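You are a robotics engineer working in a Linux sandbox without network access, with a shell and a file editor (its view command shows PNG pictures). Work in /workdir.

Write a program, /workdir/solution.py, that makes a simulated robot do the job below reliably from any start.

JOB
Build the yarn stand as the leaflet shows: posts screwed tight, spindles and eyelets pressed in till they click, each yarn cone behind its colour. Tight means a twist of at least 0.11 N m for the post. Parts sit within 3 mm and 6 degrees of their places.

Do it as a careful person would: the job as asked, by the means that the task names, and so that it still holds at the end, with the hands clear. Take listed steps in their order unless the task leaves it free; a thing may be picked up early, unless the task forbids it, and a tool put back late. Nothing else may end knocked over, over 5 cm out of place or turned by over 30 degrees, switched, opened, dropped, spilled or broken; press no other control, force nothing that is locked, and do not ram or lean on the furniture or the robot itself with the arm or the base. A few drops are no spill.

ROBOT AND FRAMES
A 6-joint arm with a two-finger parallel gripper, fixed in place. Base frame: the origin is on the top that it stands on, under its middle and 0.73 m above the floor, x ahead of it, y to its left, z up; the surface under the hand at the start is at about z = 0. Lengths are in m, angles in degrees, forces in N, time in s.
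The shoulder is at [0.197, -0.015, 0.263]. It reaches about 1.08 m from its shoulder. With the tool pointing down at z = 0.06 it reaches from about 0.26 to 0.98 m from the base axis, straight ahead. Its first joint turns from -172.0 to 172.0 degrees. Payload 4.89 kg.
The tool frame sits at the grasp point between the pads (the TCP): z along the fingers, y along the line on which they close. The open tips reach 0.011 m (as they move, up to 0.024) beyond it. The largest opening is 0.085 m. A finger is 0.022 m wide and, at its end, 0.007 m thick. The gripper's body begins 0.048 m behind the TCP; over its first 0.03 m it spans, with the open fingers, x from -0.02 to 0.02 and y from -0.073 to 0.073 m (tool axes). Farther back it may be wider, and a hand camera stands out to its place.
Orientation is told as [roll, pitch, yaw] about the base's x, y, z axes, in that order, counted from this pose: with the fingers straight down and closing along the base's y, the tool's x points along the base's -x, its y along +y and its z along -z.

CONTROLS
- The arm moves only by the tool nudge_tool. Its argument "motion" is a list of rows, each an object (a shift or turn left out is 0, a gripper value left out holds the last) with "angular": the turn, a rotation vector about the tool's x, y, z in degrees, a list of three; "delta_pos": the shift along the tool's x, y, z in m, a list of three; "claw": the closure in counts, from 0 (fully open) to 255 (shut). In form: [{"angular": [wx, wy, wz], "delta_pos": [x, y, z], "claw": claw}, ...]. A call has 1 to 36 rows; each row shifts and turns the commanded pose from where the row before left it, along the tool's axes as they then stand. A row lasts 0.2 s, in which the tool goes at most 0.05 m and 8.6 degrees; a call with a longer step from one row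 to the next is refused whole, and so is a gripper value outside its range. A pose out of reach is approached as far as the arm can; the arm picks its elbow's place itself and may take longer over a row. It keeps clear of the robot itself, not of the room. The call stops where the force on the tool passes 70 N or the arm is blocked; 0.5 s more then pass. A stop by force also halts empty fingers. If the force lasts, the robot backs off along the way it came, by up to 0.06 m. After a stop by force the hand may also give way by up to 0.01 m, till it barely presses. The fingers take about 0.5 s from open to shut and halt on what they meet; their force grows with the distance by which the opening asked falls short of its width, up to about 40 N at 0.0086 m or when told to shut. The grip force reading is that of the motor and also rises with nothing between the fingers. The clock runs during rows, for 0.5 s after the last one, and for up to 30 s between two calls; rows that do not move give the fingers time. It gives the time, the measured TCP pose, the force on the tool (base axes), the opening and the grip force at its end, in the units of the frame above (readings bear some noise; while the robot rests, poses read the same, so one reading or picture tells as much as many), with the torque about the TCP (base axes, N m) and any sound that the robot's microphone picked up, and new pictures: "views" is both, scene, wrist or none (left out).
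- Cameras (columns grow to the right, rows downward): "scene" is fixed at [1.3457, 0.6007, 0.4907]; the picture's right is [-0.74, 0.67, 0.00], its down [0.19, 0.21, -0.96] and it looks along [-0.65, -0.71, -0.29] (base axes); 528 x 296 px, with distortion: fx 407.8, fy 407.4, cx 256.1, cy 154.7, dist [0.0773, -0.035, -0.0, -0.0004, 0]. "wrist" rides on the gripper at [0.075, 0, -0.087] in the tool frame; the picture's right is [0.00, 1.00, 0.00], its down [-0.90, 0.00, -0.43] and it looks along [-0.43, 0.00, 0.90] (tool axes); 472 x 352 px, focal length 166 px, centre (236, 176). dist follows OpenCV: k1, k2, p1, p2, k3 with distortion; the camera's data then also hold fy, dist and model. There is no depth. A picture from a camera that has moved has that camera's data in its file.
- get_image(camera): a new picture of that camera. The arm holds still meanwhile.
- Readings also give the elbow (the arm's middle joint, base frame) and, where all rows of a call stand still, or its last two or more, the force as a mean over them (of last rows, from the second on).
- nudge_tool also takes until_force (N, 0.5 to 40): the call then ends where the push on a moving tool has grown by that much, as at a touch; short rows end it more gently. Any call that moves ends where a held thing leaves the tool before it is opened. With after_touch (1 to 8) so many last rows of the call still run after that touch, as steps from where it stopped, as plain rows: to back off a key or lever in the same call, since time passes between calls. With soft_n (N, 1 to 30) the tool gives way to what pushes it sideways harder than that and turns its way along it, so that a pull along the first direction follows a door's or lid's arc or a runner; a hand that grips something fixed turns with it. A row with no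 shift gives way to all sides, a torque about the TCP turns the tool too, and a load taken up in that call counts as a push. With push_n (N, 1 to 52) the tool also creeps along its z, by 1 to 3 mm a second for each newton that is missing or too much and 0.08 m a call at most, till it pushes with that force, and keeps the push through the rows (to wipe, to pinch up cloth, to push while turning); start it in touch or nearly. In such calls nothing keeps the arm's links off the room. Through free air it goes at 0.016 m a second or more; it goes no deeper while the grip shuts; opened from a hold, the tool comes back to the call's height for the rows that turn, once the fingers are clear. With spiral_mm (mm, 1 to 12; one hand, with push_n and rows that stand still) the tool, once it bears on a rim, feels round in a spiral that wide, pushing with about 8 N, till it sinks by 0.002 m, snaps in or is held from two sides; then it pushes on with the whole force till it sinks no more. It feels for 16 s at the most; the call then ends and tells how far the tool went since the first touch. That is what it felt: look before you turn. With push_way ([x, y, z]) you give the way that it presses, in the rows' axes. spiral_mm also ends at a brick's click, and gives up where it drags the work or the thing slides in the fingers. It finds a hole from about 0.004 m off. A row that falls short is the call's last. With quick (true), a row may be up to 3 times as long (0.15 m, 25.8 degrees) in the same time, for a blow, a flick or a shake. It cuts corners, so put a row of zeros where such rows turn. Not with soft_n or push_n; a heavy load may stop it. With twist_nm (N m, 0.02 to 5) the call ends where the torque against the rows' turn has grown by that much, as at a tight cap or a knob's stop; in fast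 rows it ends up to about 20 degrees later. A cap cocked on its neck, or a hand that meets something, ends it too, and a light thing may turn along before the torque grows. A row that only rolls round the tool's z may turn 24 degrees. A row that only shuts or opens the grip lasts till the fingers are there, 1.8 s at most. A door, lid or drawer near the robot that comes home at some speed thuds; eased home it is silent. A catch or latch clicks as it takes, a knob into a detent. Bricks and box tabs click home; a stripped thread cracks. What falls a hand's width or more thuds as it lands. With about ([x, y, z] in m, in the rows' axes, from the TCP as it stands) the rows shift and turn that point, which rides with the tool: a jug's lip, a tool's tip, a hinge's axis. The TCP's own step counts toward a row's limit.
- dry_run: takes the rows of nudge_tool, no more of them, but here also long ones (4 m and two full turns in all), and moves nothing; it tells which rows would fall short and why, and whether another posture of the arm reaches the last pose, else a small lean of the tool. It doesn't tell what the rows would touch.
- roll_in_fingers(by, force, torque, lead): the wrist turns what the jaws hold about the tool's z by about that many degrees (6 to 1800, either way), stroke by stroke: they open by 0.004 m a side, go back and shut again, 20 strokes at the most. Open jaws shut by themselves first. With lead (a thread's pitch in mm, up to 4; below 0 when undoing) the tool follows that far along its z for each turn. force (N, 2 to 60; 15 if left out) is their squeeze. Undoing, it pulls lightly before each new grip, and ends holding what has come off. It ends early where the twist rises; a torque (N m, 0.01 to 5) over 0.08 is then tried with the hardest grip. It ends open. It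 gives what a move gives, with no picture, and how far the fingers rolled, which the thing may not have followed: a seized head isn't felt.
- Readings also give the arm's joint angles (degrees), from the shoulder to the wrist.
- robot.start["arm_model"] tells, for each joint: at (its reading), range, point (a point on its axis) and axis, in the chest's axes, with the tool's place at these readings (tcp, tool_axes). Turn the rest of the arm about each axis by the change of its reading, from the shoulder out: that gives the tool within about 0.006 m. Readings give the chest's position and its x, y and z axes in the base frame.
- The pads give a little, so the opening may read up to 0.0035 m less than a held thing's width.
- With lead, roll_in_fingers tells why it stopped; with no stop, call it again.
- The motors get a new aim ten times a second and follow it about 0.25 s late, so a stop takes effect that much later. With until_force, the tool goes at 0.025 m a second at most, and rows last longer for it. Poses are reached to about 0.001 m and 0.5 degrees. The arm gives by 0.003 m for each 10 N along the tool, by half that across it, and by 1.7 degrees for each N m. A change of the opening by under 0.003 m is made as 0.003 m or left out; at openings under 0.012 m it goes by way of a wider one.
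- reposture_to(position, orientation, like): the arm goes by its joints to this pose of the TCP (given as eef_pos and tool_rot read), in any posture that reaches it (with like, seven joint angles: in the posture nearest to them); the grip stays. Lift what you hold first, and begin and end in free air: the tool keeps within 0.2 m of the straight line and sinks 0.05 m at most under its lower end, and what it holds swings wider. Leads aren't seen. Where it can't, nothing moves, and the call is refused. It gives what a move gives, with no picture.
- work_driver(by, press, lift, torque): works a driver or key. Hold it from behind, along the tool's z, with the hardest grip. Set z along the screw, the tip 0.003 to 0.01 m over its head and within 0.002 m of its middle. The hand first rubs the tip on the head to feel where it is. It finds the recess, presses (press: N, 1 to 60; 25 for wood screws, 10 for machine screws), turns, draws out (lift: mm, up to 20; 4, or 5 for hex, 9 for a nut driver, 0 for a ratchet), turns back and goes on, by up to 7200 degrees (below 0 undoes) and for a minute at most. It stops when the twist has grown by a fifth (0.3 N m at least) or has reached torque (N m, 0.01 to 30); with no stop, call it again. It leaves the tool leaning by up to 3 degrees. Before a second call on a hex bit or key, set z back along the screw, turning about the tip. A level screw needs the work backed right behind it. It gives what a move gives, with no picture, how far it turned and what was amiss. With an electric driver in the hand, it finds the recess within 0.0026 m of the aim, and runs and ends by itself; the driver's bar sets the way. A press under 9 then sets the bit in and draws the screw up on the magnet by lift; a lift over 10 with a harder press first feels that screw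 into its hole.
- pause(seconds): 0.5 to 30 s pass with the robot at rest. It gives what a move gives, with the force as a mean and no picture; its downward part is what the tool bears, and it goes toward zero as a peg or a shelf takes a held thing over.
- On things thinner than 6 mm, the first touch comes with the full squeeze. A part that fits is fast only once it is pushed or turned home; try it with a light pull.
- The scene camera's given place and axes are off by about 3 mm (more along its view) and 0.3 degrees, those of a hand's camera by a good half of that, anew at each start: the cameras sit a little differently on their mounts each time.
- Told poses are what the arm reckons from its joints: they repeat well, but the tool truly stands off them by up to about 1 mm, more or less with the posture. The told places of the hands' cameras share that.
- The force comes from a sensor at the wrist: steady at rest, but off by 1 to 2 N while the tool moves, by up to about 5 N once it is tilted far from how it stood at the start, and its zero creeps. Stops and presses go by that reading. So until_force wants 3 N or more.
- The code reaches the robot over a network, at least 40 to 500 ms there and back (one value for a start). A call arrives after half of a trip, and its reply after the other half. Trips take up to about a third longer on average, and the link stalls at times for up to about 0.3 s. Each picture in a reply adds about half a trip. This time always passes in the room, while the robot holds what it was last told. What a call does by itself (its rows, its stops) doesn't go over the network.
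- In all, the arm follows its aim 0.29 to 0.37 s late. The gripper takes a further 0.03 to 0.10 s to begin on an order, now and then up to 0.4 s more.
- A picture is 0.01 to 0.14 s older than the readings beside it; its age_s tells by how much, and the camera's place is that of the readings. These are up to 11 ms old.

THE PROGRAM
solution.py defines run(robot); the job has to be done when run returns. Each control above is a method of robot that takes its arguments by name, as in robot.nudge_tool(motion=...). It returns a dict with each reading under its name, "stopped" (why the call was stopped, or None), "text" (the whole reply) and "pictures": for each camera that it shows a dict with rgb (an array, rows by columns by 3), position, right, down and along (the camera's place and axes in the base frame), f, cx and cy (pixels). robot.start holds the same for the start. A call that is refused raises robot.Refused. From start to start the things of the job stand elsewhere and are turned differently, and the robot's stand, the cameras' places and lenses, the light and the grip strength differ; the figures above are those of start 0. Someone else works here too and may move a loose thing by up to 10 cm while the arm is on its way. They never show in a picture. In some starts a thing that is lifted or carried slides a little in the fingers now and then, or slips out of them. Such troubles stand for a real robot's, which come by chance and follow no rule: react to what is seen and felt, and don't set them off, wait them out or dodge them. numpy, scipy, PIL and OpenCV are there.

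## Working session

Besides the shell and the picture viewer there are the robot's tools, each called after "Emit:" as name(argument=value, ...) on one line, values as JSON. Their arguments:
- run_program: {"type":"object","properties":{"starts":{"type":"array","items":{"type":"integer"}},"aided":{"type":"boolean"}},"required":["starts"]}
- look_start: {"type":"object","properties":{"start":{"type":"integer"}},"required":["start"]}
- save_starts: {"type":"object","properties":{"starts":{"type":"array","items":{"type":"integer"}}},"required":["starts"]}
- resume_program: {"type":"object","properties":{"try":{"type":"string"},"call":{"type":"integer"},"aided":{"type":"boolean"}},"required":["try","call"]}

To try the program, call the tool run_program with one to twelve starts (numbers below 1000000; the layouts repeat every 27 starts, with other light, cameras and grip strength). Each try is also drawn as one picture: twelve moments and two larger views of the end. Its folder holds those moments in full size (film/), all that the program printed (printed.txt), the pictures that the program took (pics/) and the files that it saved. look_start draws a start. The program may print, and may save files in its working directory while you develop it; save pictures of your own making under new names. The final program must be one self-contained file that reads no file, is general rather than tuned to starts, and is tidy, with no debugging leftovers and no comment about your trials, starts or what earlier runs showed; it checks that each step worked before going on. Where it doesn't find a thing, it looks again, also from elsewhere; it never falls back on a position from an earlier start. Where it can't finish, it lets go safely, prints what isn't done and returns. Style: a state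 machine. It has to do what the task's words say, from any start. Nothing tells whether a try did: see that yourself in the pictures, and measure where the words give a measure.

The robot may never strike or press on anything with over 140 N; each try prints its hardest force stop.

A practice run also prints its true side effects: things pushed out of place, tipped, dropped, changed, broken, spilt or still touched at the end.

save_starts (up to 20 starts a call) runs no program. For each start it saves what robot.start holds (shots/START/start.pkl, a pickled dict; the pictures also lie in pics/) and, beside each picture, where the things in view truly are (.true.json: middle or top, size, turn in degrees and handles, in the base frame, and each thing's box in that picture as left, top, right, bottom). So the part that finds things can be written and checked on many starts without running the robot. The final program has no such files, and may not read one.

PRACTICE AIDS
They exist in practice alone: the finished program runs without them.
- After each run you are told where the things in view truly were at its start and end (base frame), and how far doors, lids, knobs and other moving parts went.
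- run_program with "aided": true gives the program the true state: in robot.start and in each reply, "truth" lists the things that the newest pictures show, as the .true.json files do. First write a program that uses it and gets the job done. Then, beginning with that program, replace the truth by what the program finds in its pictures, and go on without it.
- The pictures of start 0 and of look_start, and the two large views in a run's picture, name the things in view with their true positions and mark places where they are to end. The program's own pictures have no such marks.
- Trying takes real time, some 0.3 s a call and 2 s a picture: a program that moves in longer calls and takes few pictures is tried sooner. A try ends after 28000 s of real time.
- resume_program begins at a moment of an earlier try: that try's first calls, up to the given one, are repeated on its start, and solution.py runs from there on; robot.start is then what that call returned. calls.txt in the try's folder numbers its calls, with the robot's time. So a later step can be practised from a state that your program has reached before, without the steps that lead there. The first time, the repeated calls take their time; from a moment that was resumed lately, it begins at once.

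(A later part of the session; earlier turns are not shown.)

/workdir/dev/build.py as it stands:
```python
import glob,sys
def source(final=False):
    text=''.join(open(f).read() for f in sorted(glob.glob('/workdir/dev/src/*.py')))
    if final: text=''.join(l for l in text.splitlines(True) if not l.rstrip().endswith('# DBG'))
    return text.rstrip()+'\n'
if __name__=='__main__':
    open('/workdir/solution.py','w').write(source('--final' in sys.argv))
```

```bash
cd /workdir; sed -n 1,360p dev/src/h_job.py
```

```text
# ---------------------------------------------------------------- the job

ATTEMPTS = 14               # for each step
TIGHT = 0.16                # N m; safely over the 0.11 that a post needs
HARDEST_PRESS = 52
CLICKING = (SPINDLE, EYELET)
# Where to try for a hole, from its measured middle.
PROBES = [np.zeros(3)] * 2 + [turn(Z, start + a) @ (radius * X)
                              for radius, start in ((0.0011, 0), (0.0019, 30), (0.0022, 0), (0.0032, 30))
                              for a in (0, 180, 60, 240, 120, 300)]


class State(Enum):
    SURVEY = auto()
    NEXT_STEP = auto()
    FIND = auto()
    SHOVE = auto()
    TAKE = auto()
    SET_DOWN = auto()
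    LAY_OUT = auto()
    TURN_OVER = auto()
    CARRY = auto()
    INSERT = auto()
    SCREW = auto()
    PRESS = auto()
    LOWER = auto()
    CHECK = auto()
    TAMP = auto()
    RETRY = auto()
    FINISH = auto()
    DONE = auto()


AFTER_ERROR = {State.SURVEY: State.FINISH, State.RETRY: State.FINISH, State.FINISH: State.DONE}


class Trouble(Exception):
    """A step went wrong, and has to be begun again."""


@dataclass(eq=False)
class Step:
    shape: object
    place: float                # along the base
    colour: str = ''
    attempts: int = 0
    fastened: bool = False
    thing: Thing = None         # the part, once it has been seen at its place

    def __str__(self):
        where = f'{self.place * 1000:+.0f} mm from the middle of the base'
        return f'{self.colour} {self.shape.name} at {where}'.strip()

    @property
    def seat(self):
        return Pose((self.place, 0, HANDLING[self.shape].seat))


class Job:
    def __init__(self, robot):
        self.arm = Arm(robot)
        self.bench = Bench(self.arm)
        self.steps = None           # what is left to do
        self.thing = None           # the part that the first of them is about
        self.grasp = None           # how it is taken
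        self.push = None            # or else how it is shoved
        self.grip = None            # its pose in the tool's frame while it is held, as last measured
        self.first_grip = None      # the same as it was taken, or after it last slid
        self.held_opening = 0
        self.spin = Pose()          # its turn about its own axis at its seat
        self.lost = None            # where it was when it got lost
        self.trouble, self.doubts = '', []

    def run(self):
        state = State.SURVEY
        while state is not State.DONE:
            print(f'{self.arm.time:6.1f} {state.name}', self.step if state is State.FIND else '')  # DBG
            try:
                state = debug_state(self, state)  # DBG
                state = getattr(self, state.name.lower())()
            except Trouble as trouble:
                print('   TROUBLE', trouble)  # DBG
                self.trouble = str(trouble)
                state = State.RETRY
            except (self.arm.robot.Refused, ValueError, IndexError, cv2.error) as error:
                print('   ERROR', __import__('traceback').format_exc())  # DBG
                self.trouble = f'a move or a measurement failed ({error})'
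                state = AFTER_ERROR.get(state, State.RETRY)
            save_notes(self)  # DBG

    @property
    def step(self):
        return self.steps[0]

    @property
    def how(self):
        return HANDLING[self.step.shape]

    # -------------------------------------------------- finding and taking a part

    def survey(self):
        if not any(self.bench.survey() for _ in range(3)):
            self.trouble = 'the base and its colour labels were not found'
            return State.FINISH
        outer_first = sorted(CONE_PLACES, key=lambda u: -abs(u))
        self.steps = [Step(POST, u) for u in POST_PLACES]
        self.steps += [Step(shape, u) for shape in (SPINDLE, HOLDER) for u in outer_first]
        # The cones come up twice: they are looked over before the bar shuts them in.
        self.steps += 2 * [Step(CONE, u, colour) for u, colour in zip(CONE_PLACES, self.bench.labels)]
        self.steps += [Step(BAR, 0)] + [Step(EYELET, u) for u in CONE_PLACES]
        self.steps = debug_steps(self)  # DBG
        return State.NEXT_STEP

    def next_step(self):
        if not self.steps:
            return State.FINISH
        self.thing, self.step.thing = self.step.thing, None
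        if self.thing is None:
            return State.FIND
        self.thing.pose, self.thing.built_in = self.bench.pose_of(self.thing), False
        self.bench.look_at(self.thing.middle, 0.17)
        return State.CHECK

    def find(self):
        """Picks a part for this step and measures it from close above."""
        step, lost, self.lost = self.step, self.lost is not None, None
        for thing in self.bench.prospects(step.shape, step.colour, self.thing, lost):
            if self.hemmed_in(thing):
                if self.postpone():
                    return State.NEXT_STEP
                self.thing, self.push = thing, plan_shove(thing, self.bench.obstacles(thing), self.arm.roll)
                if self.push:
                    return State.SHOVE
            if self.close_in(thing):
                self.thing = thing
                return State.TAKE
        if self.postpone():
            return State.NEXT_STEP
        step.attempts += 3
        raise Trouble(f'no {step.colour or "loose"} {step.shape.name} was found within reach')

    def hemmed_in(self, thing):
        """Tells whether a part that is in no rack lacks room for the hand, or is too far off."""
        if thing.quality < LIKELY or self.bench.is_racked(thing):
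            return False
        if thing.misses > 1 or not self.choose_grasp(thing, 0.025):
            return True
        room = room_for(self.grasp.pose, Load(self.grasp.opening), self.bench.obstacles(thing))
        return room < (0.004 if thing.shape is EYELET else 0.001)

    def postpone(self):
        """Puts a cone off till after the other loose ones, which may be in its way. Tells whether it could."""
        others = {step for step in self.steps if step.shape is CONE and step.thing is None} - {self.step}
        if self.step.shape is not CONE or not others or self.step.attempts > 3:
            return False
        self.step.attempts += 1
        self.steps.insert(max(map(self.steps.index, others)), self.steps.pop(0))
        return True

    def shove(self):
        """Pushes a part that can't be taken where it is into the open, to be found anew."""
        arm, (_, tool, shift) = self.arm, self.push
        back = -0.04 * tool.axis
        print('   shove', tool.p, tool.axis, shift)  # DBG
        if self.bench.travel(tool.shifted(back), Load(0), 0):
            if arm.feel(-back, 5) and distance_between(arm.pose, tool) > 0.005:
                self.bench.barred.append(tool)
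            else:
                arm.feel(shift, 6)
            print('   shoved', (arm.pose.p - tool.p) * 1000, arm.force)  # DBG
            arm.move(within_reach(arm.aim.shifted(back - 0.004 * unit(shift))), stride=0.015)
        self.lost = self.thing.middle
        raise Trouble(f'the {self.thing.shape.name} is hemmed in')

    def hover(self, thing, gap):
        """The pose on the way into the grasp with the fingertips that far from the part."""
        grasp = self.grasp
        return within_reach(backed_off(grasp.pose, grasp.opening, thing.shape, grasp.part, gap))

    def choose_grasp(self, thing, gap):
        """Plans how to take a part. Tells whether there is a way that the arm can follow."""
        obstacles = self.bench.obstacles(thing)
        for _ in range(10):
            grasp = plan_grasp(thing, obstacles, self.arm.roll)
            if grasp is None:
                break
            self.grasp = grasp
            print('   grasp value %.4f tilt %.0f op %.3f roll %.0f span %.3f' % (grasp.value, angle(grasp.pose.axis, -Z), grasp.opening, *posture(grasp.pose)[1:]))  # DBG
            if self.bench.can_travel(self.hover(thing, gap), grasp.pose, Load(grasp.opening)):
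                return True
            obstacles.barred.append(grasp.pose)
        return False

    def close_in(self, thing):
        """Brings the open hand over a part, following it if it has moved. Tells whether it is there."""
        arm, bench = self.arm, self.bench
        gap = 0.2 if thing.shape is BAR else 0.025
        for _ in range(7):
            if not self.choose_grasp(thing, gap):
                return False
            if not bench.travel(self.hover(thing, gap), Load(self.grasp.opening), self.grasp.opening):
                continue
            view, before = arm.look(), thing.pose
            if not bench.refit(thing, view):
                if not bench.look_again(thing, view):
                    bench.things.remove(thing)
                    return False
            elif gap < 0.1 and np.linalg.norm(thing.pose.p - before.p) < 0.006 \
                    and angle(thing.pose.axis, before.axis) < 8:
                self.follow_part(thing)
                return True
            else:
                gap = 0.025
        return False

    def follow_part(self, thing):
        """Keeps the grasp as it is, at the part's newly measured pose."""
        old, new = self.grasp.part, thing.pose
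        if thing.shape is BAR:
            new = min((new @ spin for spin in spins(BAR)), key=lambda pose: angle(pose.R[:, 0], old.R[:, 0]))
        else:
            new = Pose(new.p, swing(old.axis, new.axis) @ old.R)
        self.grasp.part = thing.pose = new

    def seize(self):
        """Puts the fingers round the part and closes them."""
        arm, bench, thing, grasp = self.arm, self.bench, self.thing, self.grasp
        if not arm.move(self.hover(thing, 0.006), stride=0.005, until_force=7) \
                or arm.feel(grasp.pose.p - arm.aim.p, 7):
            clear = arm.pose.shifted((tip_reach(grasp.width) - tip_reach(grasp.opening) + 0.001) * Z)
            if np.linalg.norm(clear.p - grasp.pose.p) > np.clip(0.16 * thing.shape.height, 0.0035, 0.006):
                bench.barred.append(arm.pose)
                thing.misses += 1
                raise Trouble('the fingers met something on their way down')
            arm.move(clear)
        for _ in range(2):
            if bench.refit(thing, arm.look()):
                self.follow_part(thing)
            miss = (arm.pose.p - grasp.pose.p) * [1, 1, 0]
            print('   grasp miss', (arm.pose.p - grasp.pose.p) * 1000)  # DBG
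            if np.linalg.norm(miss) < 0.0012:
                break
            arm.move(arm.aim.shifted(-miss), until_force=7)
        arm.grip(max(grasp.width - self.how.squeeze, 0))
        arm.rest()
        if has_fallen(thing.pose) and arm.opening > self.how.squeeze:
            arm.grip(arm.opening - self.how.squeeze - 0.001)
            arm.rest()
        print('   gripped %.4f of %.4f %.1f' % (arm.opening, grasp.width, arm.squeeze), arm.force, arm.torque)  # DBG
        if abs(arm.opening - grasp.width) > max(0.0045, 0.17 * grasp.width):
            arm.grip(grasp.opening)
            arm.move(self.hover(thing, 0.025), stride=0.015)
            self.lost = thing.middle
            raise Trouble(f'the fingers did not close on the {thing.shape.name}')
        self.grip = self.first_grip = centred(arm.pose.inverse() @ thing.pose, grasp.pinch)
        self.held_opening = arm.opening

    def take(self):
        """Takes the part and lifts it a little."""
        arm, thing = self.arm, self.thing
        self.seize()
        lift = min(max(RACK_TOP + 0.008 - thing.pose(thing.shape.skin)[:, 2].min(), 0.016), 0.022)
        arm.move(arm.aim.shifted(lift * Z), stride=0.008)
        self.require_hold()
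        if thing.shape is BAR and self.step.attempts < ATTEMPTS - 4 and self.bench.is_upturned(thing):
            return State.LAY_OUT
        if has_fallen(thing.pose) and (self.how.standing or not self.grasp.can_stand):
            return State.SET_DOWN
        return State.CARRY

    # -------------------------------------------------- bringing it to its place

    def require_hold(self):
        if self.arm.lost_hold or self.arm.opening < self.held_opening - 0.0035:
            self.thing.pose, self.grip = self.arm.pose @ self.grip, None
            self.lost = self.thing.middle
            raise Trouble(f'the {self.thing.shape.name} slipped out of the fingers')

    def load(self):
        return Load(self.arm.opening, self.thing.shape, self.grip)

    def bring(self, goal):
        """Travels to the goal with the part in the hand. Tells whether it got there."""
        arrived = self.bench.travel(within_reach(goal), self.load(), but=[self.thing])
        self.require_hold()
        return arrived

    def measure_grip(self):
        """Measures the part in the fingers. Gives the picture."""
        self.require_hold()
        view, thing = self.arm.look(), self.thing
        grip, quality, moved = fit_in_hand(view, thing.shape, self.first_grip, self.grasp.pinch)
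        note(self.arm, 'hand', view, thing.shape, view.tool @ grip, quality, view.tool @ self.first_grip)  # DBG
        if quality > 0.3:
            self.grip = grip
        if quality > PLAUSIBLE and moved:
            self.first_grip = grip
        thing.pose = view.tool @ self.grip
        return view

    def put_down(self, pose):
        """Sets the held part down at a pose and lets go of it."""
        if self.bring((pose @ self.grip.inverse()).shifted(0.022 * Z)):
            self.measure_grip()
            self.arm.move((pose @ self.grip.inverse()).shifted(0.016 * Z), until_force=4)
            self.arm.feel(-0.024 * Z, 4, stride=0.002)
            self.require_hold()
            self.let_go()

    def set_down(self):
        """Stands a fallen part up on a free spot, or lays it down first, to take it anew."""
        bench, thing = self.bench, self.thing
        obstacles = bench.obstacles(thing)
        for _ in range(6):
            pose = plan_setting_down(thing, self.grip, self.grasp.opening, obstacles, self.arm.roll)
            if pose is None:
                break
            tool = pose @ self.grip.inverse()
            if bench.can_travel(tool.shifted(0.022 * Z), tool, self.load(), [thing]):
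                self.put_down(pose)
            if self.grip is None:
                if not bench.examine(thing):
                    self.lost = thing.middle
                    raise Trouble(f'the {thing.shape.name} did not stay where it was put')
                self.step.attempts += 1
                return State.FIND
            obstacles.barred.append(tool)
        raise Trouble(f'there is no room to stand the {thing.shape.name} up')

    def lay_out(self):
        """Lays the bar that is face down on the bare table, where it can be turned over."""
        bench, bar = self.bench, self.thing
        obstacles = bench.obstacles(bar)
        for _ in range(4):
            plan = plan_laying_out(self.grip, self.grasp.opening, obstacles, self.arm.roll)
            if plan is None:
                break
            held, pose = plan
            if self.arm.can_follow([pose @ tool for tool in RAISING + LAYING]):
                self.put_down(held)
            if self.grip is None:
                self.grasp = Grasp(pose, RAISING[0], self.how.width, self.how.width + 0.02)
                self.follow_part(bar)
                return State.TURN_OVER
            obstacles.barred.append(pose @ RAISING[0])
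        raise Trouble('there is no room to turn the guide bar over')

    def turn_over(self):
        """Raises the bar by one end till it hangs, and lays it down on its other face."""
        arm, bar, grasp = self.arm, self.thing, self.grasp
        if self.bench.refit(bar, arm.look()):
            self.follow_part(bar)
        grasp.part = on_table(grasp.part)
        if not self.bench.travel(self.hover(bar, 0.025), Load(grasp.opening), grasp.opening):
            raise Trouble('the end of the guide bar is out of reach')
        self.seize()
        grasp.part = on_table(arm.aim @ grasp.tool.inverse())
        arm.follow([grasp.part @ tool for tool in RAISING[1:]])
```

```bash
cd /workdir; sed -n 360,700p dev/src/h_job.py; cat dev/src/z_debug.py; cat dev/show.py
```

```text
        arm.follow([grasp.part @ tool for tool in RAISING[1:]])
        self.require_hold()
        print('   raised', arm.force, arm.torque, arm.opening, arm.look().number)  # DBG
        arm.feel(-0.012 * Z, 4, stride=0.002)
        frame = grasp.part.shifted((arm.aim.p - grasp.part(RAISING[-1].p)) * Z)
        print('   foot', (frame.p - grasp.part.p) * 1000, arm.force)  # DBG
        for first in range(0, len(LAYING), 3):
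            arm.follow([frame @ tool for tool in LAYING[first:first + 3]])
            self.require_hold()
            print('   laying', arm.force, arm.torque, arm.opening)  # DBG
            frame = frame.shifted(GIVE * max(arm.force[2] - 6, 0) * Z)
        arm.feel(-0.045 * Z, 5, stride=0.003)
        print('   laid', arm.force, arm.torque, arm.opening, arm.pose.p * 1000, arm.look().number)  # DBG
        self.grip = arm.pose.inverse() @ grasp.part
        self.let_go()
        bar.shades = ()
        self.step.attempts += 1
        return State.FIND

    def look_while_holding(self):
        """Measures the part in the fingers and the place that it goes to, in one picture."""
        bench, view = self.bench, self.measure_grip()
        if not bench.refit_base(view):
            bench.spot_base(view)
        if self.step.shape is EYELET:
            bench.refit_built_in(bench.bar(), view)

    def seat(self):
        """Where the part of this step belongs."""
        seat = self.bench.base @ self.step.seat
        if self.step.shape is EYELET:
            holes = self.bench.pose_of(self.bench.bar())([(u, 0, -EYELET_PIN) for u in CONE_PLACES])
            return Pose(min(holes, key=lambda hole: np.linalg.norm(hole - seat.p)), seat.R)
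        return seat

    def tool_for(self, height, offset=0):
        """The tool's pose with the held part that high over its seat."""
        return (self.seat() @ self.spin @ self.grip.inverse()).shifted(height * Z + offset)

    def height(self):
        """How high the held part is over its seat."""
        return self.arm.pose(self.grip.p)[2] - self.seat().p[2]

    def obstacles_at_seat(self):
        """The obstacles other than this step's part and those that it sits on."""
        return self.bench.obstacles(self.thing, *(
            t for t in self.bench.things
            if t.built_in and t.shape is not BAR and abs(t.pose.p[0] - self.step.place) < 0.01))

    def carry(self):
        """Brings the part over its seat, turned so that the hand has room there."""
        thing, refused = self.thing, []
        for _ in range(10):
            obstacles = self.obstacles_at_seat()
            obstacles.barred += refused
            spin = plan_placing(self.seat(), thing.shape, self.grip, self.grasp.opening, obstacles,
                                self.arm.roll)
            if spin is None:
                break
            self.spin = spin
            planned = self.tool_for(0)
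            over = self.tool_for(max(self.how.entry + 0.035, 0.1))
            if not self.bench.can_travel(within_reach(over), planned, self.load(), [thing]):
                refused.append(planned)
            elif self.bring(over):
                self.look_while_holding()
                if distance_between(self.tool_for(0), planned) < 0.008:
                    return State.INSERT
        raise Trouble(f'the {thing.shape.name} could not be brought to its place')

    def line_up(self, offset):
        """Comes down to just over the rim, steering the part's foot by the measured pose."""
        arm, entry = self.arm, self.how.entry
        trim = np.zeros(3)
        for gap in (0.008, 0.0055, 0.0035):
            arm.move(self.tool_for(entry + gap, offset + trim), stride=0.01)
            self.require_hold()
            miss = (self.seat().p + offset - arm.pose(self.grip.p)) * [1, 1, 0]
            print('   line up', miss[:2] * 1000, end='')  # DBG
            trim += np.clip(0.8 * miss, -0.001, 0.001)
        print()  # DBG

    def insert(self):
        """Sets the part into its hole or onto its pin, trying round about if it lands on the rim."""
        arm, how = self.arm, self.how
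        arm.clicked = False
        for offset in PROBES:
            for _ in range(3):
                arm.move(self.tool_for(how.entry + 0.012), stride=0.02)
                before = self.tool_for(0)
                self.look_while_holding()
                if distance_between(self.tool_for(0), before) < 0.003:
                    break
            self.line_up(offset)
            for force in (4, 7):
                if self.height() > how.inside:
                    arm.feel(-(self.height() - how.inside + 0.007) * Z, force, stride=0.0015)
                    self.require_hold()
                    print('   probe', offset[:2] * 1000, 'height %.1f' % (self.height() * 1000), 'miss', (self.seat().p - arm.pose(self.grip.p))[:2] * 1000, arm.force)  # DBG
            if self.height() < how.inside:
                shape = self.step.shape
                return State.SCREW if shape is POST else State.PRESS if shape in CLICKING else State.LOWER
            arm.move(arm.aim.shifted(0.006 * Z), stride=0.003)
        raise Trouble(f'the {self.thing.shape.name} does not go in')

    # -------------------------------------------------- fastening it

    def turn_post(self, degrees, rate, **options):
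        """Turns the held post clockwise about its own axis, by rate degrees a row."""
        arm, count = self.arm, int(degrees / rate) + 1
        axis = Pose(arm.aim(self.grip.p) if rate < 8.6 else arm.aim.p)
        about = -Z if rate < 8.6 else arm.aim.axis
        poses = [axis @ Pose(R=turn(about, degrees * i / count)) @ axis.inverse() @ arm.aim
                 for i in range(1, count + 1)]
        before = arm.roll
        if arm.follow(poses, **options) and 'push_n' in options:
            arm.aim = arm.aim.shifted((arm.pose.p[2] - arm.aim.p[2] - GIVE * options['push_n']) * Z)
        print('   turned %.0f' % (arm.roll - before), 'z %.1f' % (self.height() * 1000), arm.force, arm.torque, (arm.stopped or '')[:40])  # DBG
        return arm.roll - before

    def regrip_post(self, foot):
        """Opens, turns the hand upright and back as far as it goes, and takes the post again."""
        arm, how = self.arm, self.how
        self.grip = Pose((0, 0, how.tips + tip_reach(how.width)), DOWN)
        self.grasp = Grasp(Pose(foot), self.grip.inverse(), how.width, how.width + 0.02)
        centre = pointing(foot + self.grip.p[2] * Z, yaw_of(arm.aim))
        arm.grip(how.width + 0.012)
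        poses = between(arm.aim, arm.aim.shifted(max(centre.p[2] - arm.aim.p[2], 0) * Z))
        poses += between(poses[-1], centre)
        back = ROLL_LIMIT - 3 + posture(centre)[1]
        count = int(back / 23) + 1
        poses += [centre @ Pose(R=turn(Z, -back * i / count)) for i in range(1, count + 1)]
        arm.follow(poses)
        arm.grip(0)
        arm.rest()
        self.held_opening = how.width
        self.require_hold()

    def screw(self):
        """Turns the post in, fast at first and slowly towards the end, till it resists enough."""
        arm, turned = self.arm, 0
        foot = self.seat().p if self.grip is None else arm.pose(self.grip.p)

        def foot_now():
            return np.r_[foot[:2], self.seat().p[2] + max(0.0037 - turned / 360 * 0.001, 0)]

        if self.grip is None or angle(arm.aim.axis, -Z) > 15:
            self.regrip_post(foot_now())
        while turned < 2400 and not self.step.fastened:
            if ROLL_LIMIT - arm.roll < 60:
                self.regrip_post(foot_now())
            room = ROLL_LIMIT - 3 - arm.roll
            rate = 8 if turned == 0 else 22 if turned + 60 < 1280 else 6
            turned += max(self.turn_post(min(room, 35 * rate, 1280 - turned if rate == 22 else room), rate,
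                                         push_n=4, twist_nm=0.1 if rate < 7 else 0.14), 10)
            self.require_hold()
            if arm.stopped:
                if ROLL_LIMIT - arm.roll < 45:
                    self.regrip_post(foot_now())
                self.step.fastened = self.tighten()
        print('   total turn %.0f' % turned)  # DBG
        return State.CHECK

    def tighten(self):
        """Turns on in small steps, reading the twist at rest. Tells whether the post is tight."""
        twists = []
        for _ in range(20):
            self.turn_post(2, 2.5)
            twists.append(self.arm.torque[2])
            if len(twists) >= 3 and (np.median(twists[-3:]) > TIGHT or min(twists[-2:]) > 1.3 * TIGHT):
                return True
            if len(twists) >= 6 and max(twists[-3:]) < 0.06:
                break
        return False

    def push_home(self, hardest):
        """Pushes down harder and harder till something clicks or that force is reached; eases off."""
        arm = self.arm
        start, rest = arm.aim, arm.force[2]
        for depth in np.arange(0.004, 0.028, 0.0025):
            if arm.clicked or arm.stopped and depth > 0.005 or arm.force[2] - rest > hardest - 6:
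                break
            arm.move(start.shifted(-depth * Z), stride=0.002)
            print('   press %.1f' % (depth * 1000), 'z %.1f' % ((arm.pose.p[2] - start.p[2]) * 1000), arm.force, arm.clicked)  # DBG
        arm.move(arm.aim.shifted(max(arm.force[2] - rest - 2, 0) * GIVE * Z), stride=0.004)

    def press(self):
        """Presses the held part in till it clicks."""
        if angle(self.arm.aim.axis, -Z) < 37:
            self.push_home(HARDEST_PRESS)
        self.step.fastened = self.arm.clicked
        return State.CHECK

    def lower(self):
        """Slides the part down its spindle or tenons till it sits."""
        arm = self.arm
        for force in (6, 9, 12, 12):
            if self.height() > 0.012:
                arm.feel(-(self.height() - 0.004) * Z, force)
                self.require_hold()
            if self.height() <= 0.012:
                arm.feel(-(self.height() + 0.003) * Z, force, stride=0.002)
                self.require_hold()
            print('   lowered', 'height %.1f' % (self.height() * 1000), arm.force, arm.torque)  # DBG
            if self.height() < 0.002:
                break
        return State.CHECK

    def reach_top(self, opening):
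        """Brings the fingertips just over the top of the part at its seat, or raises Trouble."""
        thing, tool = self.thing, None
        top = np.r_[self.seat().p[:2], thing.pose(thing.shape.skin)[:, 2].max()]
        for _ in range(3):
            tool = plan_touching(top, opening, self.obstacles_at_seat(), self.arm.roll)
            over = tool.shifted(max(top[2] + 0.012, self.seat().p[2] + self.how.entry + 0.012) * Z - top[2] * Z)
            if self.bench.travel(over, Load(opening), opening):
                return
        raise Trouble(f'the top of the {thing.shape.name} is out of reach')

    def tamp(self):
        """Presses a part that is not yet home with the fingertips."""
        arm, step = self.arm, self.step
        self.reach_top(0.015 if step.shape is HOLDER else 0)
        over, arm.clicked = arm.aim, False
        arm.feel(-0.1 * Z, 5, stride=0.004)
        self.push_home(HARDEST_PRESS if step.shape in CLICKING else 16)
        arm.move(over.shifted(0.02 * Z), stride=0.02)
        if step.shape in CLICKING and not (step.fastened or arm.clicked) and step.attempts > 1:
            self.doubts.append(f'No click was heard from the {step}.')
        step.fastened = step.fastened or arm.clicked or step.attempts > 1
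        arm.grip(0.05)
        return State.CHECK

    # -------------------------------------------------- checking, and what to do about trouble

    def let_go(self):
        """Opens the fingers and draws them back, clear of the part."""
        arm, thing, opening = self.arm, self.thing, self.grasp.opening
        thing.pose, self.grip = arm.pose @ self.grip, None
        arm.grip(opening)
        arm.move(within_reach(backed_off(arm.aim, opening, thing.shape, thing.pose, 0.025)), stride=0.015)

    def leave_part(self):
        """Lowers what the hand may still hold onto whatever is below, and lets go."""
        if self.grip is not None:
            self.arm.feel(-self.load().lowest(self.arm.aim) * Z, 4)
            self.let_go()

    def check(self):
        """Lets go, and sees whether the part sits where it belongs."""
        arm, bench, thing, step = self.arm, self.bench, self.thing, self.step
        if self.grip is not None:
            self.let_go()
        views, home = [arm.look()], False
        for bearing in (None, 0, 180):
            if bearing is not None:
                heading = np.degrees(np.arctan2(bench.base.R[1, 1], bench.base.R[0, 1]))
                views.append(bench.look_at(thing.middle, 0.17, heading + bearing))
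            bench.refit_base(views[-1])
            seat = self.seat() @ self.spin
            pose, quality = fit_on_seat(views, thing.shape, seat, self.how.entry, bench.parts(thing))
            note(self.arm, 'check', views[-1], thing.shape, pose, quality, seat)  # DBG
            home = quality > 0.36 and np.linalg.norm(pose.p - seat.p) < 0.0028
            if home:
                break
        if quality < 0.36:
            self.lost = thing.middle
            step.fastened = False
            raise Trouble(f'the {thing.shape.name} is not at its place')
        if home and (step.fastened or step.shape not in CLICKING + (POST,)):
            thing.pose, thing.built_in, step.thing = bench.base.inverse() @ seat, True, thing
            self.steps.pop(0)
            return State.NEXT_STEP
        thing.pose, self.trouble = pose, f'the {thing.shape.name} does not go home'
        step.attempts += 1
        if step.attempts >= ATTEMPTS:
            return State.FINISH
        if step.shape is not POST:
            return State.TAMP
        step.fastened = False
        self.reach_top(0.04)
        return State.SCREW

    def retry(self):
        """Frees the hand after some trouble, and begins the step again."""
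        arm, step, thing = self.arm, self.step, self.thing
        step.attempts += 1
        if self.grip is not None:
            arm.move(arm.aim.shifted(0.012 * Z), stride=0.004)
            for _ in range(3):
                if self.grip is not None:
                    self.put_down(self.grasp.part)
            self.leave_part()
        elif self.lost is None and thing in self.bench.things:
            arm.grip(self.grasp.opening)
            arm.move(within_reach(arm.aim.shifted(-0.04 * arm.aim.axis)), stride=0.015)
        if debug_skip(self): return State.NEXT_STEP  # DBG
        if step.attempts >= ATTEMPTS:
            return State.FINISH
        if self.lost is not None:
            if 'slipped' in self.trouble and np.linalg.norm((self.lost - self.seat().p)[:2]) < 0.015:
                self.lost = None
                arm.grip(self.grasp.opening)
                arm.move(within_reach(backed_off(arm.aim, arm.opening, thing.shape, thing.pose, 0.025)))
                return State.CHECK
            self.bench.things.remove(thing)
        return State.FIND

    def finish(self):
        """Tells how far the job got, and moves the hand clear."""
        if self.steps == []:
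            print('The yarn stand is built.')
        else:
            print(f'Stopped, because {self.trouble}. Not done:')
            for step in dict.fromkeys(s for s in self.steps if s.thing is None) if self.steps else ['everything']:
                print(f'  {step}')
        for doubt in self.doubts:
            print(doubt)
        self.leave_part()
        self.bench.look_from(pointing(self.arm.aim.p * [1, 1, 0] + 0.33 * Z, yaw_of(self.arm.aim)))
        return State.DONE


def run(robot):
    Job(robot).run()
# DBG
# DBG
np.set_printoptions(precision=2, suppress=True, linewidth=200)  # DBG
NOTES = []  # DBG
def note(arm, label, view, shape, pose, quality, prior=None):  # DBG
    if pose is None: return print('  ', label, 'nothing')  # DBG
    d = (prior or pose).step_to(pose) * [1000, 1000, 1000, 57.3, 57.3, 57.3]  # DBG
    true = [np.array(t['centre']) for t in view.truth or [] if t['name'].endswith(shape.name)]  # DBG
    mid = pose(Z * shape.height / 2 * (1 if isinstance(shape, Round) else -1))  # DBG
    err = min(((mid - t) * 1000 for t in true), key=np.linalg.norm, default='')  # DBG
    print(f'   #{view.number} {label} {shape.name} q {quality:.2f}', d, 'err' * len(true[:1]), err)  # DBG
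    NOTES.append((view.number, label, shape.name, pose.p, pose.R, quality, view.opening, Pose().step_to(arm.camera.error), (prior or pose).p, (prior or pose).R, view.truth))  # DBG
def save_notes(job):  # DBG
    pickle.dump({'notes': NOTES, 'gains': job.arm.camera.gains}, open('notes.pkl', 'wb'))  # DBG
IDS = {0: (0.127, -0.63, 0.324), 1: (0.543, 0.191, 0.29), 2: (0.445, -0.239, 0.345), 3: (0.483, 0.06, 0.322), 4: (0.425, -0.238, 0.3), 5: (0.222, -0.5, 0.264), 6: (0.429, -0.406, 0.34), 7: (0.534, -0.055, 0.315), 8: (0.295, -0.538, 0.26), 9: (0.513, -0.251, 0.317), 10: (0.168, -0.516, 0.328), 11: (0.516, -0.32, 0.337), 12: (0.13, -0.527, 0.294), 13: (0.588, 0.057, 0.311), 14: (0.485, -0.202, 0.304), 15: (0.554, -0.264, 0.35), 16: (0.448, 0.056, 0.335), 17: (0.438, -0.082, 0.318), 18: (0.443, -0.461, 0.297), 19: (0.235, -0.484, 0.325), 20: (0.512, -0.333, 0.292), 21: (0.43, -0.105, 0.276), 22: (0.253, -0.53, 0.309), 23: (0.511, -0.335, 0.352), 24: (0.574, -0.036, 0.333), 25: (0.49, -0.085, 0.32), 26: (0.32, -0.289, 0.312)}  # DBG
MODES = {}  # DBG
def mode(job):  # DBG
    p = np.array(job.arm.robot.start['eef_pos']); s = min(IDS, key=lambda k: np.linalg.norm(p - IDS[k]))  # DBG
    return MODES.get(s, '') if np.linalg.norm(p - IDS[s]) < 0.002 else ''  # DBG
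RNG = np.random.default_rng(int(__import__('time').time() * 1e6) % 2 ** 31)  # DBG
LETTER = {POST: 'p', SPINDLE: 's', HOLDER: 'h', CONE: 'c', BAR: 'b', EYELET: 'e'}  # DBG
def debug_steps(job):  # DBG
    m = mode(job)  # DBG
    return [s for s in job.steps if not m or LETTER[s.shape] in m.lower()]  # DBG
FLUNG = []  # DBG
def debug_state(job, state):  # DBG
    arm, bench, thing = job.arm, job.bench, job.thing  # DBG
    if state is State.CARRY and LETTER[thing.shape].upper() in mode(job) and FLUNG.count(job.step) < (3 if thing.shape is BAR else 1):  # DBG
        FLUNG.append(job.step); seat = bench.base @ job.step.seat  # DBG
        spin = plan_placing(seat, thing.shape, job.grip, job.grasp.opening, job.obstacles_at_seat(), arm.roll) or Pose()  # DBG
        route = plan_route(arm.aim, within_reach((seat @ spin @ job.grip.inverse()).shifted(0.11 * Z)), job.load(), bench.obstacles(thing))  # DBG
        n = int(RNG.integers(6, 12) + 3 * (thing.shape is BAR))  # DBG
        if route:  # DBG
            rows = rows_through([arm.aim] + route[:n])  # DBG
            rows[-2]['claw'] = arm.claw(job.grasp.width + 0.012)  # DBG
            arm.read(arm.robot.nudge_tool(motion=rows)); arm.aim = arm.pose  # DBG
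            arm.grip(job.grasp.width + 0.012); arm.rest()  # DBG
            print('   FLUNG after', n, 'of', len(route), 'at', (arm.pose @ job.grip).p * 1000)  # DBG
            arm.lost_hold = True; job.require_hold()  # DBG
    return state  # DBG
UP = []  # DBG
def debug_upturned(bench):  # DBG
    if 'u' in mode(bench) and not UP:  # DBG
        UP.append(1); return True  # DBG
def debug_skip(job):  # DBG
    if True: return False  # DBG
    bad = job.steps[0]; job.steps = [s for s in job.steps if s is not bad]  # DBG
    print('   SKIPPED', bad)  # DBG
    gone = {POST: (BAR, EYELET), BAR: (EYELET,)}.get(bad.shape, ())  # DBG
    same = {SPINDLE: (HOLDER, CONE), HOLDER: (CONE,)}.get(bad.shape, ())  # DBG
    job.steps = [s for s in job.steps if s.shape not in gone and not (s.shape in same and s.place == bad.place)]  # DBG
    return True  # DBG
import builtins  # DBG
def print(*a, **k):  # DBG
    with open('log.txt', 'a') as f: builtins.print(*a, **k, file=f)  # DBG
    if str(a[0] if a else '').startswith(('The yarn', 'Stopped', '   SKIP')): builtins.print(*a)  # DBG
# usage: show.py run number[:label] ...   draws noted fits
from lib import *
import json
SHN={s.name:s for s in (POST,SPINDLE,HOLDER,CONE,EYELET,BAR,BASE)}
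def runview(run,n,notes=None):
    notes=notes or ld(run+'/notes.pkl')
    f=sorted(glob.glob(run+'/pics/*_wrist.json'),key=lambda f:int(f.split('/')[-1].split('_')[0]))[n]; j=json.load(open(f))
    j['rgb']=cv2.imread(f.replace('.json','.png'))[:,:,::-1]
    ns=[x for x in notes['notes'] if x[0]==n]
    cam=Camera(); cam.gains=notes['gains']; cam.error=Pose().stepped((ns or notes['notes'][-1:])[0][7])
    v=View(j,ns[0][6] if ns else FULL_OPENING,cam); v.number=n; v.truth=ns[0][10] if ns else None
    return v,ns
if __name__=='__main__':
    ims=[]
    for a in sys.argv[1:]:
        if a.startswith('runs'): run=a; continue
        n,_,lab=a.partition(':'); v,ns=runview(run,int(n))
        items=[(SHN[x[2]],Pose(x[3],x[4])) for x in ns if x[1].startswith(lab.replace('full','')) ]
        ims.append(draw(v,items,size=400,label=f'{run[5:]} {a}',crop=lab!='full' and bool(items)))
    cv2.imwrite('dev/v.png',tile(ims,4))
```

```bash
cd /workdir; grep -n -E "base|built in|TROUBLE|FIND|check" runs/033_start61/log.txt | sed -n '/FIND guide bar/,$p' | head -60 | cut -c1-170; echo; grep -n -E "base|built in|TROUBLE|FIND|check" runs/033_start62/log.txt | sed -n '/FIND guide bar/,$p' | head -50 | cut -c1-170; cat dev/lib.py
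```

```text
487: 705.9 FIND guide bar at +0 mm from the middle of the base
509:   #92 base base q 0.66 [-0.08 -0.6  -0.   -0.    0.    0.06]  
513:   #93 base base q 0.75 [-0.08  0.04 -0.   -0.    0.    0.08]  
519:   #94 base base q 0.83 [ 0.11  0.4   0.   -0.   -0.   -0.15]  
520:   #94 check guide bar q 0.78 [-0.17  0.36  0.47  0.1  -0.13  0.07]  
522: 736.7 FIND eyelet at +105 mm from the middle of the base
537:   #97 base base q 0.74 [ 0.04 -0.21  0.   -0.   -0.    0.01]  
538:   #97 built in guide bar q 0.60 [-0.58  0.51  0.07 -0.   -0.02  0.  ]  
542:   #98 base base q 0.65 [-1.57  3.76 -0.    0.    0.   -1.67]  
543:   #98 built in guide bar q 0.39 [-1.24 -0.11  0.02 -0.    0.    0.21]  
546:   #99 base base q 0.64 [-0.6   1.07  0.    0.   -0.   -0.58]  
547:   #99 built in guide bar q 0.37 [-1.61  0.24 -0.05 -0.   -0.01  0.11]  
553:   #100 base base q 0.59 [-0.08  0.54 -0.    0.    0.   -0.28]  
554:   #100 built in guide bar q 0.36 [-1.74  0.36 -0.03 -0.   -0.01  0.29]  
560:   #101 base base q 0.61 [-0.18  0.29 -0.    0.   -0.   -0.18]  
561:   #101 built in guide bar q 0.38 [-1.55  0.42 -0.04  0.   -0.01  0.12]  
570:   #102 base base q 0.57 [ 0.55 -0.01  0.   -0.   -0.    0.06]  
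571:   #102 check eyelet q 0.65 [-1.14  0.01 -0.47  0.06 -0.76  0.  ]  
573: 788.5 FIND eyelet at +35 mm from the middle of the base
588:   #105 base base q 0.64 [ 0.31 -0.31 -0.   -0.    0.    0.02]  
589:   #105 built in guide bar q 0.37 [-0.95 -1.01  0.04  0.    0.01  0.39]  
593:   #106 base base q 0.56 [-0.28  0.19 -0.   -0.    0.    0.07]  
594:   #106 built in guide bar q 0.28 [-0.    0.57  0.   -0.    0.    0.15]  
600:   #107 base base q 0.56 [-0.28  0.01  0.    0.    0.    0.12]  
601:   #107 built in guide bar q 0.26 [ 0.08  0.51  0.01 -0.    0.    0.12]  
607:   #108 base base q 0.56 [ 0.11 -0.19  0.   -0.   -0.    0.12]  
608:   #108 built in guide bar q 0.22 [-0.05  0.73  0.    0.    0.    0.11]  
614:   #109 base base q 0.56 [ 0.1  -0.23  0.   -0.   -0.    0.12]  
615:   #109 built in guide bar q 0.26 [-0.07 -0.21  0.   -0.    0.    0.39]  
621:   #110 base base q 0.56 [ 0.01 -0.14  0.    0.   -0.    0.1 ]  
622:   #110 built in guide bar q 0.22 [ 0.11 -0.27  0.02 -0.    0.    0.1 ]  
628:   #111 base base q 0.57 [ 0.12 -0.2  -0.    0.   -0.    0.12]  
629:   #111 built in guide bar q 0.23 [-0.09  0.85  0.01  0.   -0.    0.16]  
635:   #112 base base q 0.57 [ 0.17 -0.25  0.   -0.   -0.    0.12]  
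636:   #112 built in guide bar q 0.22 [ 0.02  0.41  0.   -0.    0.    0.  ]  
642:   #113 base base q 0.57 [-0.13 -0.13  0.    0.   -0.    0.04]  
643:   #113 built in guide bar q 0.22 [ 0.03  0.18  0.01  0.   -0.    0.13]  
649:   #114 base base q 0.55 [ 0.08  0.02  0.   -0.   -0.    0.12]  
650:   #114 built in guide bar q 0.26 [-0.18  0.53 -0.01  0.   -0.    0.12]  
656:   #115 base base q 0.55 [ 0.08 -0.   -0.   -0.   -0.    0.1 ]  
657:   #115 built in guide bar q 0.23 [-0.01  0.04  0.01  0.   -0.    0.02]  
663:   #116 base base q 0.54 [ 0.14 -0.06  0.   -0.   -0.    0.1 ]  
664:   #116 built in guide bar q 0.25 [-0.    0.23  0.02  0.   -0.    0.15]  
670:   #117 base base q 0.57 [-0.08  0.04  0.    0.    0.    0.04]  
671:   #117 built in guide bar q 0.24 [-0.17  0.66 -0.01  0.    0.    0.04]  
677:   #118 base base q 0.56 [ 0.23 -0.29 -0.    0.   -0.    0.09]  
678:   #118 built in guide bar q 0.25 [ 0.15  0.04  0.02  0.   -0.    0.16]  
684:   #119 base base q 0.57 [ 0.19  0.03 -0.   -0.   -0.    0.06]  
685:   #119 built in guide bar q 0.24 [-0.12  0.55 -0.    0.    0.    0.06]  
691:   #120 base base q 0.55 [ 0.08 -0.06 -0.   -0.   -0.    0.12]  
692:   #120 built in guide bar q 0.31 [0.01 0.55 0.01 0.   0.   0.18]  
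698:   #121 base base q 0.56 [ 0.22  0.07  0.   -0.   -0.    0.1 ]  
699:   #121 built in guide bar q 0.24 [-0.15  0.65 -0.    0.   -0.    0.12]  
705:   #122 base base q 0.56 [ 0.2   0.05 -0.   -0.   -0.    0.06]  
706:   #122 built in guide bar q 0.24 [ 0.01  0.19  0.02  0.   -0.    0.05]  
712:   #123 base base q 0.56 [ 0.26 -0.11 -0.   -0.    0.    0.11]  
713:   #123 built in guide bar q 0.27 [-0.33  0.43 -0.    0.   -0.    0.21]  
719:   #124 base base q 0.57 [ 0.37 -0.11 -0.   -0.   -0.    0.1 ]  
720:   #124 built in guide bar q 0.27 [-0.33  0.37 -0.01 -0.    0.    0.16]  
726:   #125 base base q 0.55 [ 0.34 -0.06 -0.    0.   -0.    0.09]  

498: 749.9 FIND guide bar at +0 mm from the middle of the base
520:   #94 base base q 0.63 [-0.95  0.08 -0.   -0.    0.    0.09]  
524:   #95 base base q 0.70 [ 0.43 -0.81  0.    0.    0.    0.24]  
530:   #96 base base q 0.76 [-0.13  0.86  0.    0.   -0.   -0.28]  
531:   #96 check guide bar q 0.88 [ 0.06  0.83 -0.24  0.15 -0.24  0.16]  
533: 785.8 FIND eyelet at +105 mm from the middle of the base
548:   #99 base base q 0.73 [-0.64 -0.08  0.   -0.    0.   -0.03]  
549:   #99 built in guide bar q 0.82 [-1.22  1.04  0.04  0.   -0.01  0.18]  
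553:   #100 base base q 0.64 [-0.34  1.62 -0.   -0.    0.   -0.67]  
554:   #100 built in guide bar q 0.75 [ 0.04  0.71 -0.11  0.   -0.01  0.44]  
560:   #101 base base q 0.65 [-0.84  2.18  0.   -0.    0.   -0.98]  
561:   #101 built in guide bar q 0.57 [-0.66  0.43  0.01 -0.    0.    0.22]  
572:   #102 base base q 0.62 [-0.29  0.53 -0.   -0.    0.   -0.42]  
573:   #102 check eyelet q 0.61 [-0.67  0.34  1.47  0.07 -0.5   0.  ]  
575: 833.8 FIND eyelet at +35 mm from the middle of the base
590:   #105 base base q 0.63 [-0.23  0.94  0.   -0.   -0.   -0.49]  
591:   #105 built in guide bar q 0.76 [-0.64  2.93 -0.04  0.    0.    1.27]  
595:   #106 base base q 0.55 [-0.34 -0.59  0.    0.    0.    0.11]  
596:   #106 built in guide bar q 0.79 [ 0.21  0.33 -0.06  0.01  0.    0.26]  
602:   #107 base base q 0.58 [-0.45 -0.46 -0.   -0.    0.    0.08]  
603:   #107 built in guide bar q 0.79 [ 0.05  0.09 -0.05  0.    0.01  0.02]  
609:   #108 base base q 0.58 [ 0.2  -0.19  0.   -0.    0.    0.03]  
610:   #108 built in guide bar q 0.77 [-0.56 -0.15 -0.08  0.01  0.   -0.03]  
616:   #109 base base q 0.61 [-0.3  -0.26 -0.   -0.    0.   -0.01]  
617:   #109 built in guide bar q 0.76 [ 0.08  0.16 -0.04  0.    0.01  0.01]  
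623:   #110 base base q 0.59 [-0.08 -0.06  0.   -0.    0.   -0.1 ]  
624:   #110 built in guide bar q 0.80 [ 0.65  0.2  -0.01  0.    0.01 -0.12]  
630:   #111 base base q 0.60 [-0.14 -0.05  0.    0.    0.    0.05]  
631:   #111 built in guide bar q 0.79 [ 0.05 -0.16 -0.02  0.    0.01  0.03]  
637:   #112 base base q 0.57 [ 0.19 -0.35 -0.   -0.    0.    0.11]  
638:   #112 built in guide bar q 0.80 [-0.1   0.09 -0.05  0.01  0.01 -0.04]  
649:   #113 base base q 0.63 [-0.02 -0.35 -0.   -0.    0.   -0.02]  
650:   #113 check eyelet q 0.63 [-0.45 -0.45  2.13  0.32 -0.45  0.  ]  
652: 930.7 FIND eyelet at -35 mm from the middle of the base
667:   #116 base base q 0.56 [ 0.44 -0.13 -0.    0.    0.    0.09]  
668:   #116 built in guide bar q 0.81 [-0.08 -0.02  0.03 -0.   -0.01 -0.08]  
672:   #117 base base q 0.47 [ 0.14 -0.24 -0.    0.   -0.   -0.  ]  
673:   #117 built in guide bar q 0.76 [ 0.07 -0.3   0.01  0.   -0.   -0.04]  
683:   #118 base base q 0.51 [ 0.42 -0.28  0.    0.   -0.    0.01]  
684:   #118 check eyelet q 0.64 [-0.5   0.09  2.08  0.13 -0.35 -0.  ]  
686: 967.5 FIND eyelet at -105 mm from the middle of the base
701:   #121 base base q 0.49 [ 1.51 -0.44  0.   -0.   -0.   -0.17]  
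702:   #121 built in guide bar q 0.73 [-0.46  0.57  0.02  0.   -0.    0.08]  
706:   #122 base base q 0.41 [ 1.88  0.95  0.    0.   -0.    0.79]  
707:   #122 spot base base q 0.60 [0. 0. 0. 0. 0. 0.]  
708:   #122 built in guide bar q 0.24 [ 0.09  0.61  0.01  0.   -0.01 -0.33]  
711:   #123 base base q 0.54 [ 0.01 -0.17  0.    0.    0.   -0.21]  
712:   #123 built in guide bar q 0.26 [-0.29  0.55 -0.02  0.    0.01 -0.06]  
718:   #124 base base q 0.51 [-0.24 -0.36  0.    0.    0.   -0.18]  
719:   #124 built in guide bar q 0.22 [-0.23  0.97 -0.    0.    0.    0.05]  
import sys,pickle,time,glob
sys.path.insert(0,'/workdir/dev')
import build
open('/tmp/sol.py','w').write(build.source())
sys.path.insert(0,'/tmp')
from sol import *
from builtins import print
import builtins, sol; sol.print=lambda *a,**k: builtins.print(*a,**k) if VERBOSE else None
VERBOSE=False
from geo import grid as tile
def ld(f): return pickle.load(open(f,'rb'))
def mkview(f,cam):
    d=ld(f); return View(d['pic'],d['op'],cam)
def draw(view,items,size=440,label='',crop=True,others=()):
    ms=[EdgeMatch(view,s,p,others,1.5) for s,p in items]
    px=np.concatenate([view.project(p(m.points)) for m,(s,p) in zip(ms,items)]+[np.zeros((0,2))])
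    if crop and len(px): lo=px.min(0)-6;hi=px.max(0)+6
    else: lo=np.zeros(2);hi=view.size*1.0
    s=size/max(hi-lo);c=(lo+hi)/2
    M=np.array([[s,0,size/2-s*c[0]],[0,s,size/2-s*c[1]]])
    im=cv2.warpAffine(np.clip(view.rgb*(0.6+0.4*view.free[...,None])+np.array([0,0,60])*(1-view.free[...,None]),0,255)[:,:,::-1].astype(np.uint8),M,(size,size),flags=cv2.INTER_CUBIC)
    good=np.concatenate([(m.weights>0.5)&(abs(m.offsets)<0.8) for m in ms]+[np.zeros(0,bool)])
    for u,g in zip(px,good): cv2.circle(im,tuple(np.round((u-c)*s+size/2).astype(int)),1,(255,255,0) if g else (255,0,255),-1)
    cv2.putText(im,label,(3,14),0,0.5,(0,255,255),1)
    return im
np.set_printoptions(precision=4,suppress=True,linewidth=170)
cals=ld('/workdir/dev/cals.pkl')
def calcam(s):
    cam=Camera(); cam.gains=cals[s][0]; cam.error=Pose().stepped(cals[s][1]); return cam,Pose(cals[s][2],cals[s][3])
SH={'post':POST,'cone spindle':SPINDLE,'cone holder':HOLDER,'yarn cone':CONE,'eyelet':EYELET}
def truths(s):
    kit=ld(f'/workdir/runs/013_start{s}/kit.pkl'); out={k:[] for k in SH.values()}
    for t in kit['truth']:
        if t['name'] in SH and t['name']!='eyelet': out[SH[t['name']]].append(np.array(t['centre']))
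    out[EYELET]=[kit['o']+turn(Z,kit['yaw'])@[u,0.117,0.0195] for u in (.23,.27,.31,.35)]
    return out
```

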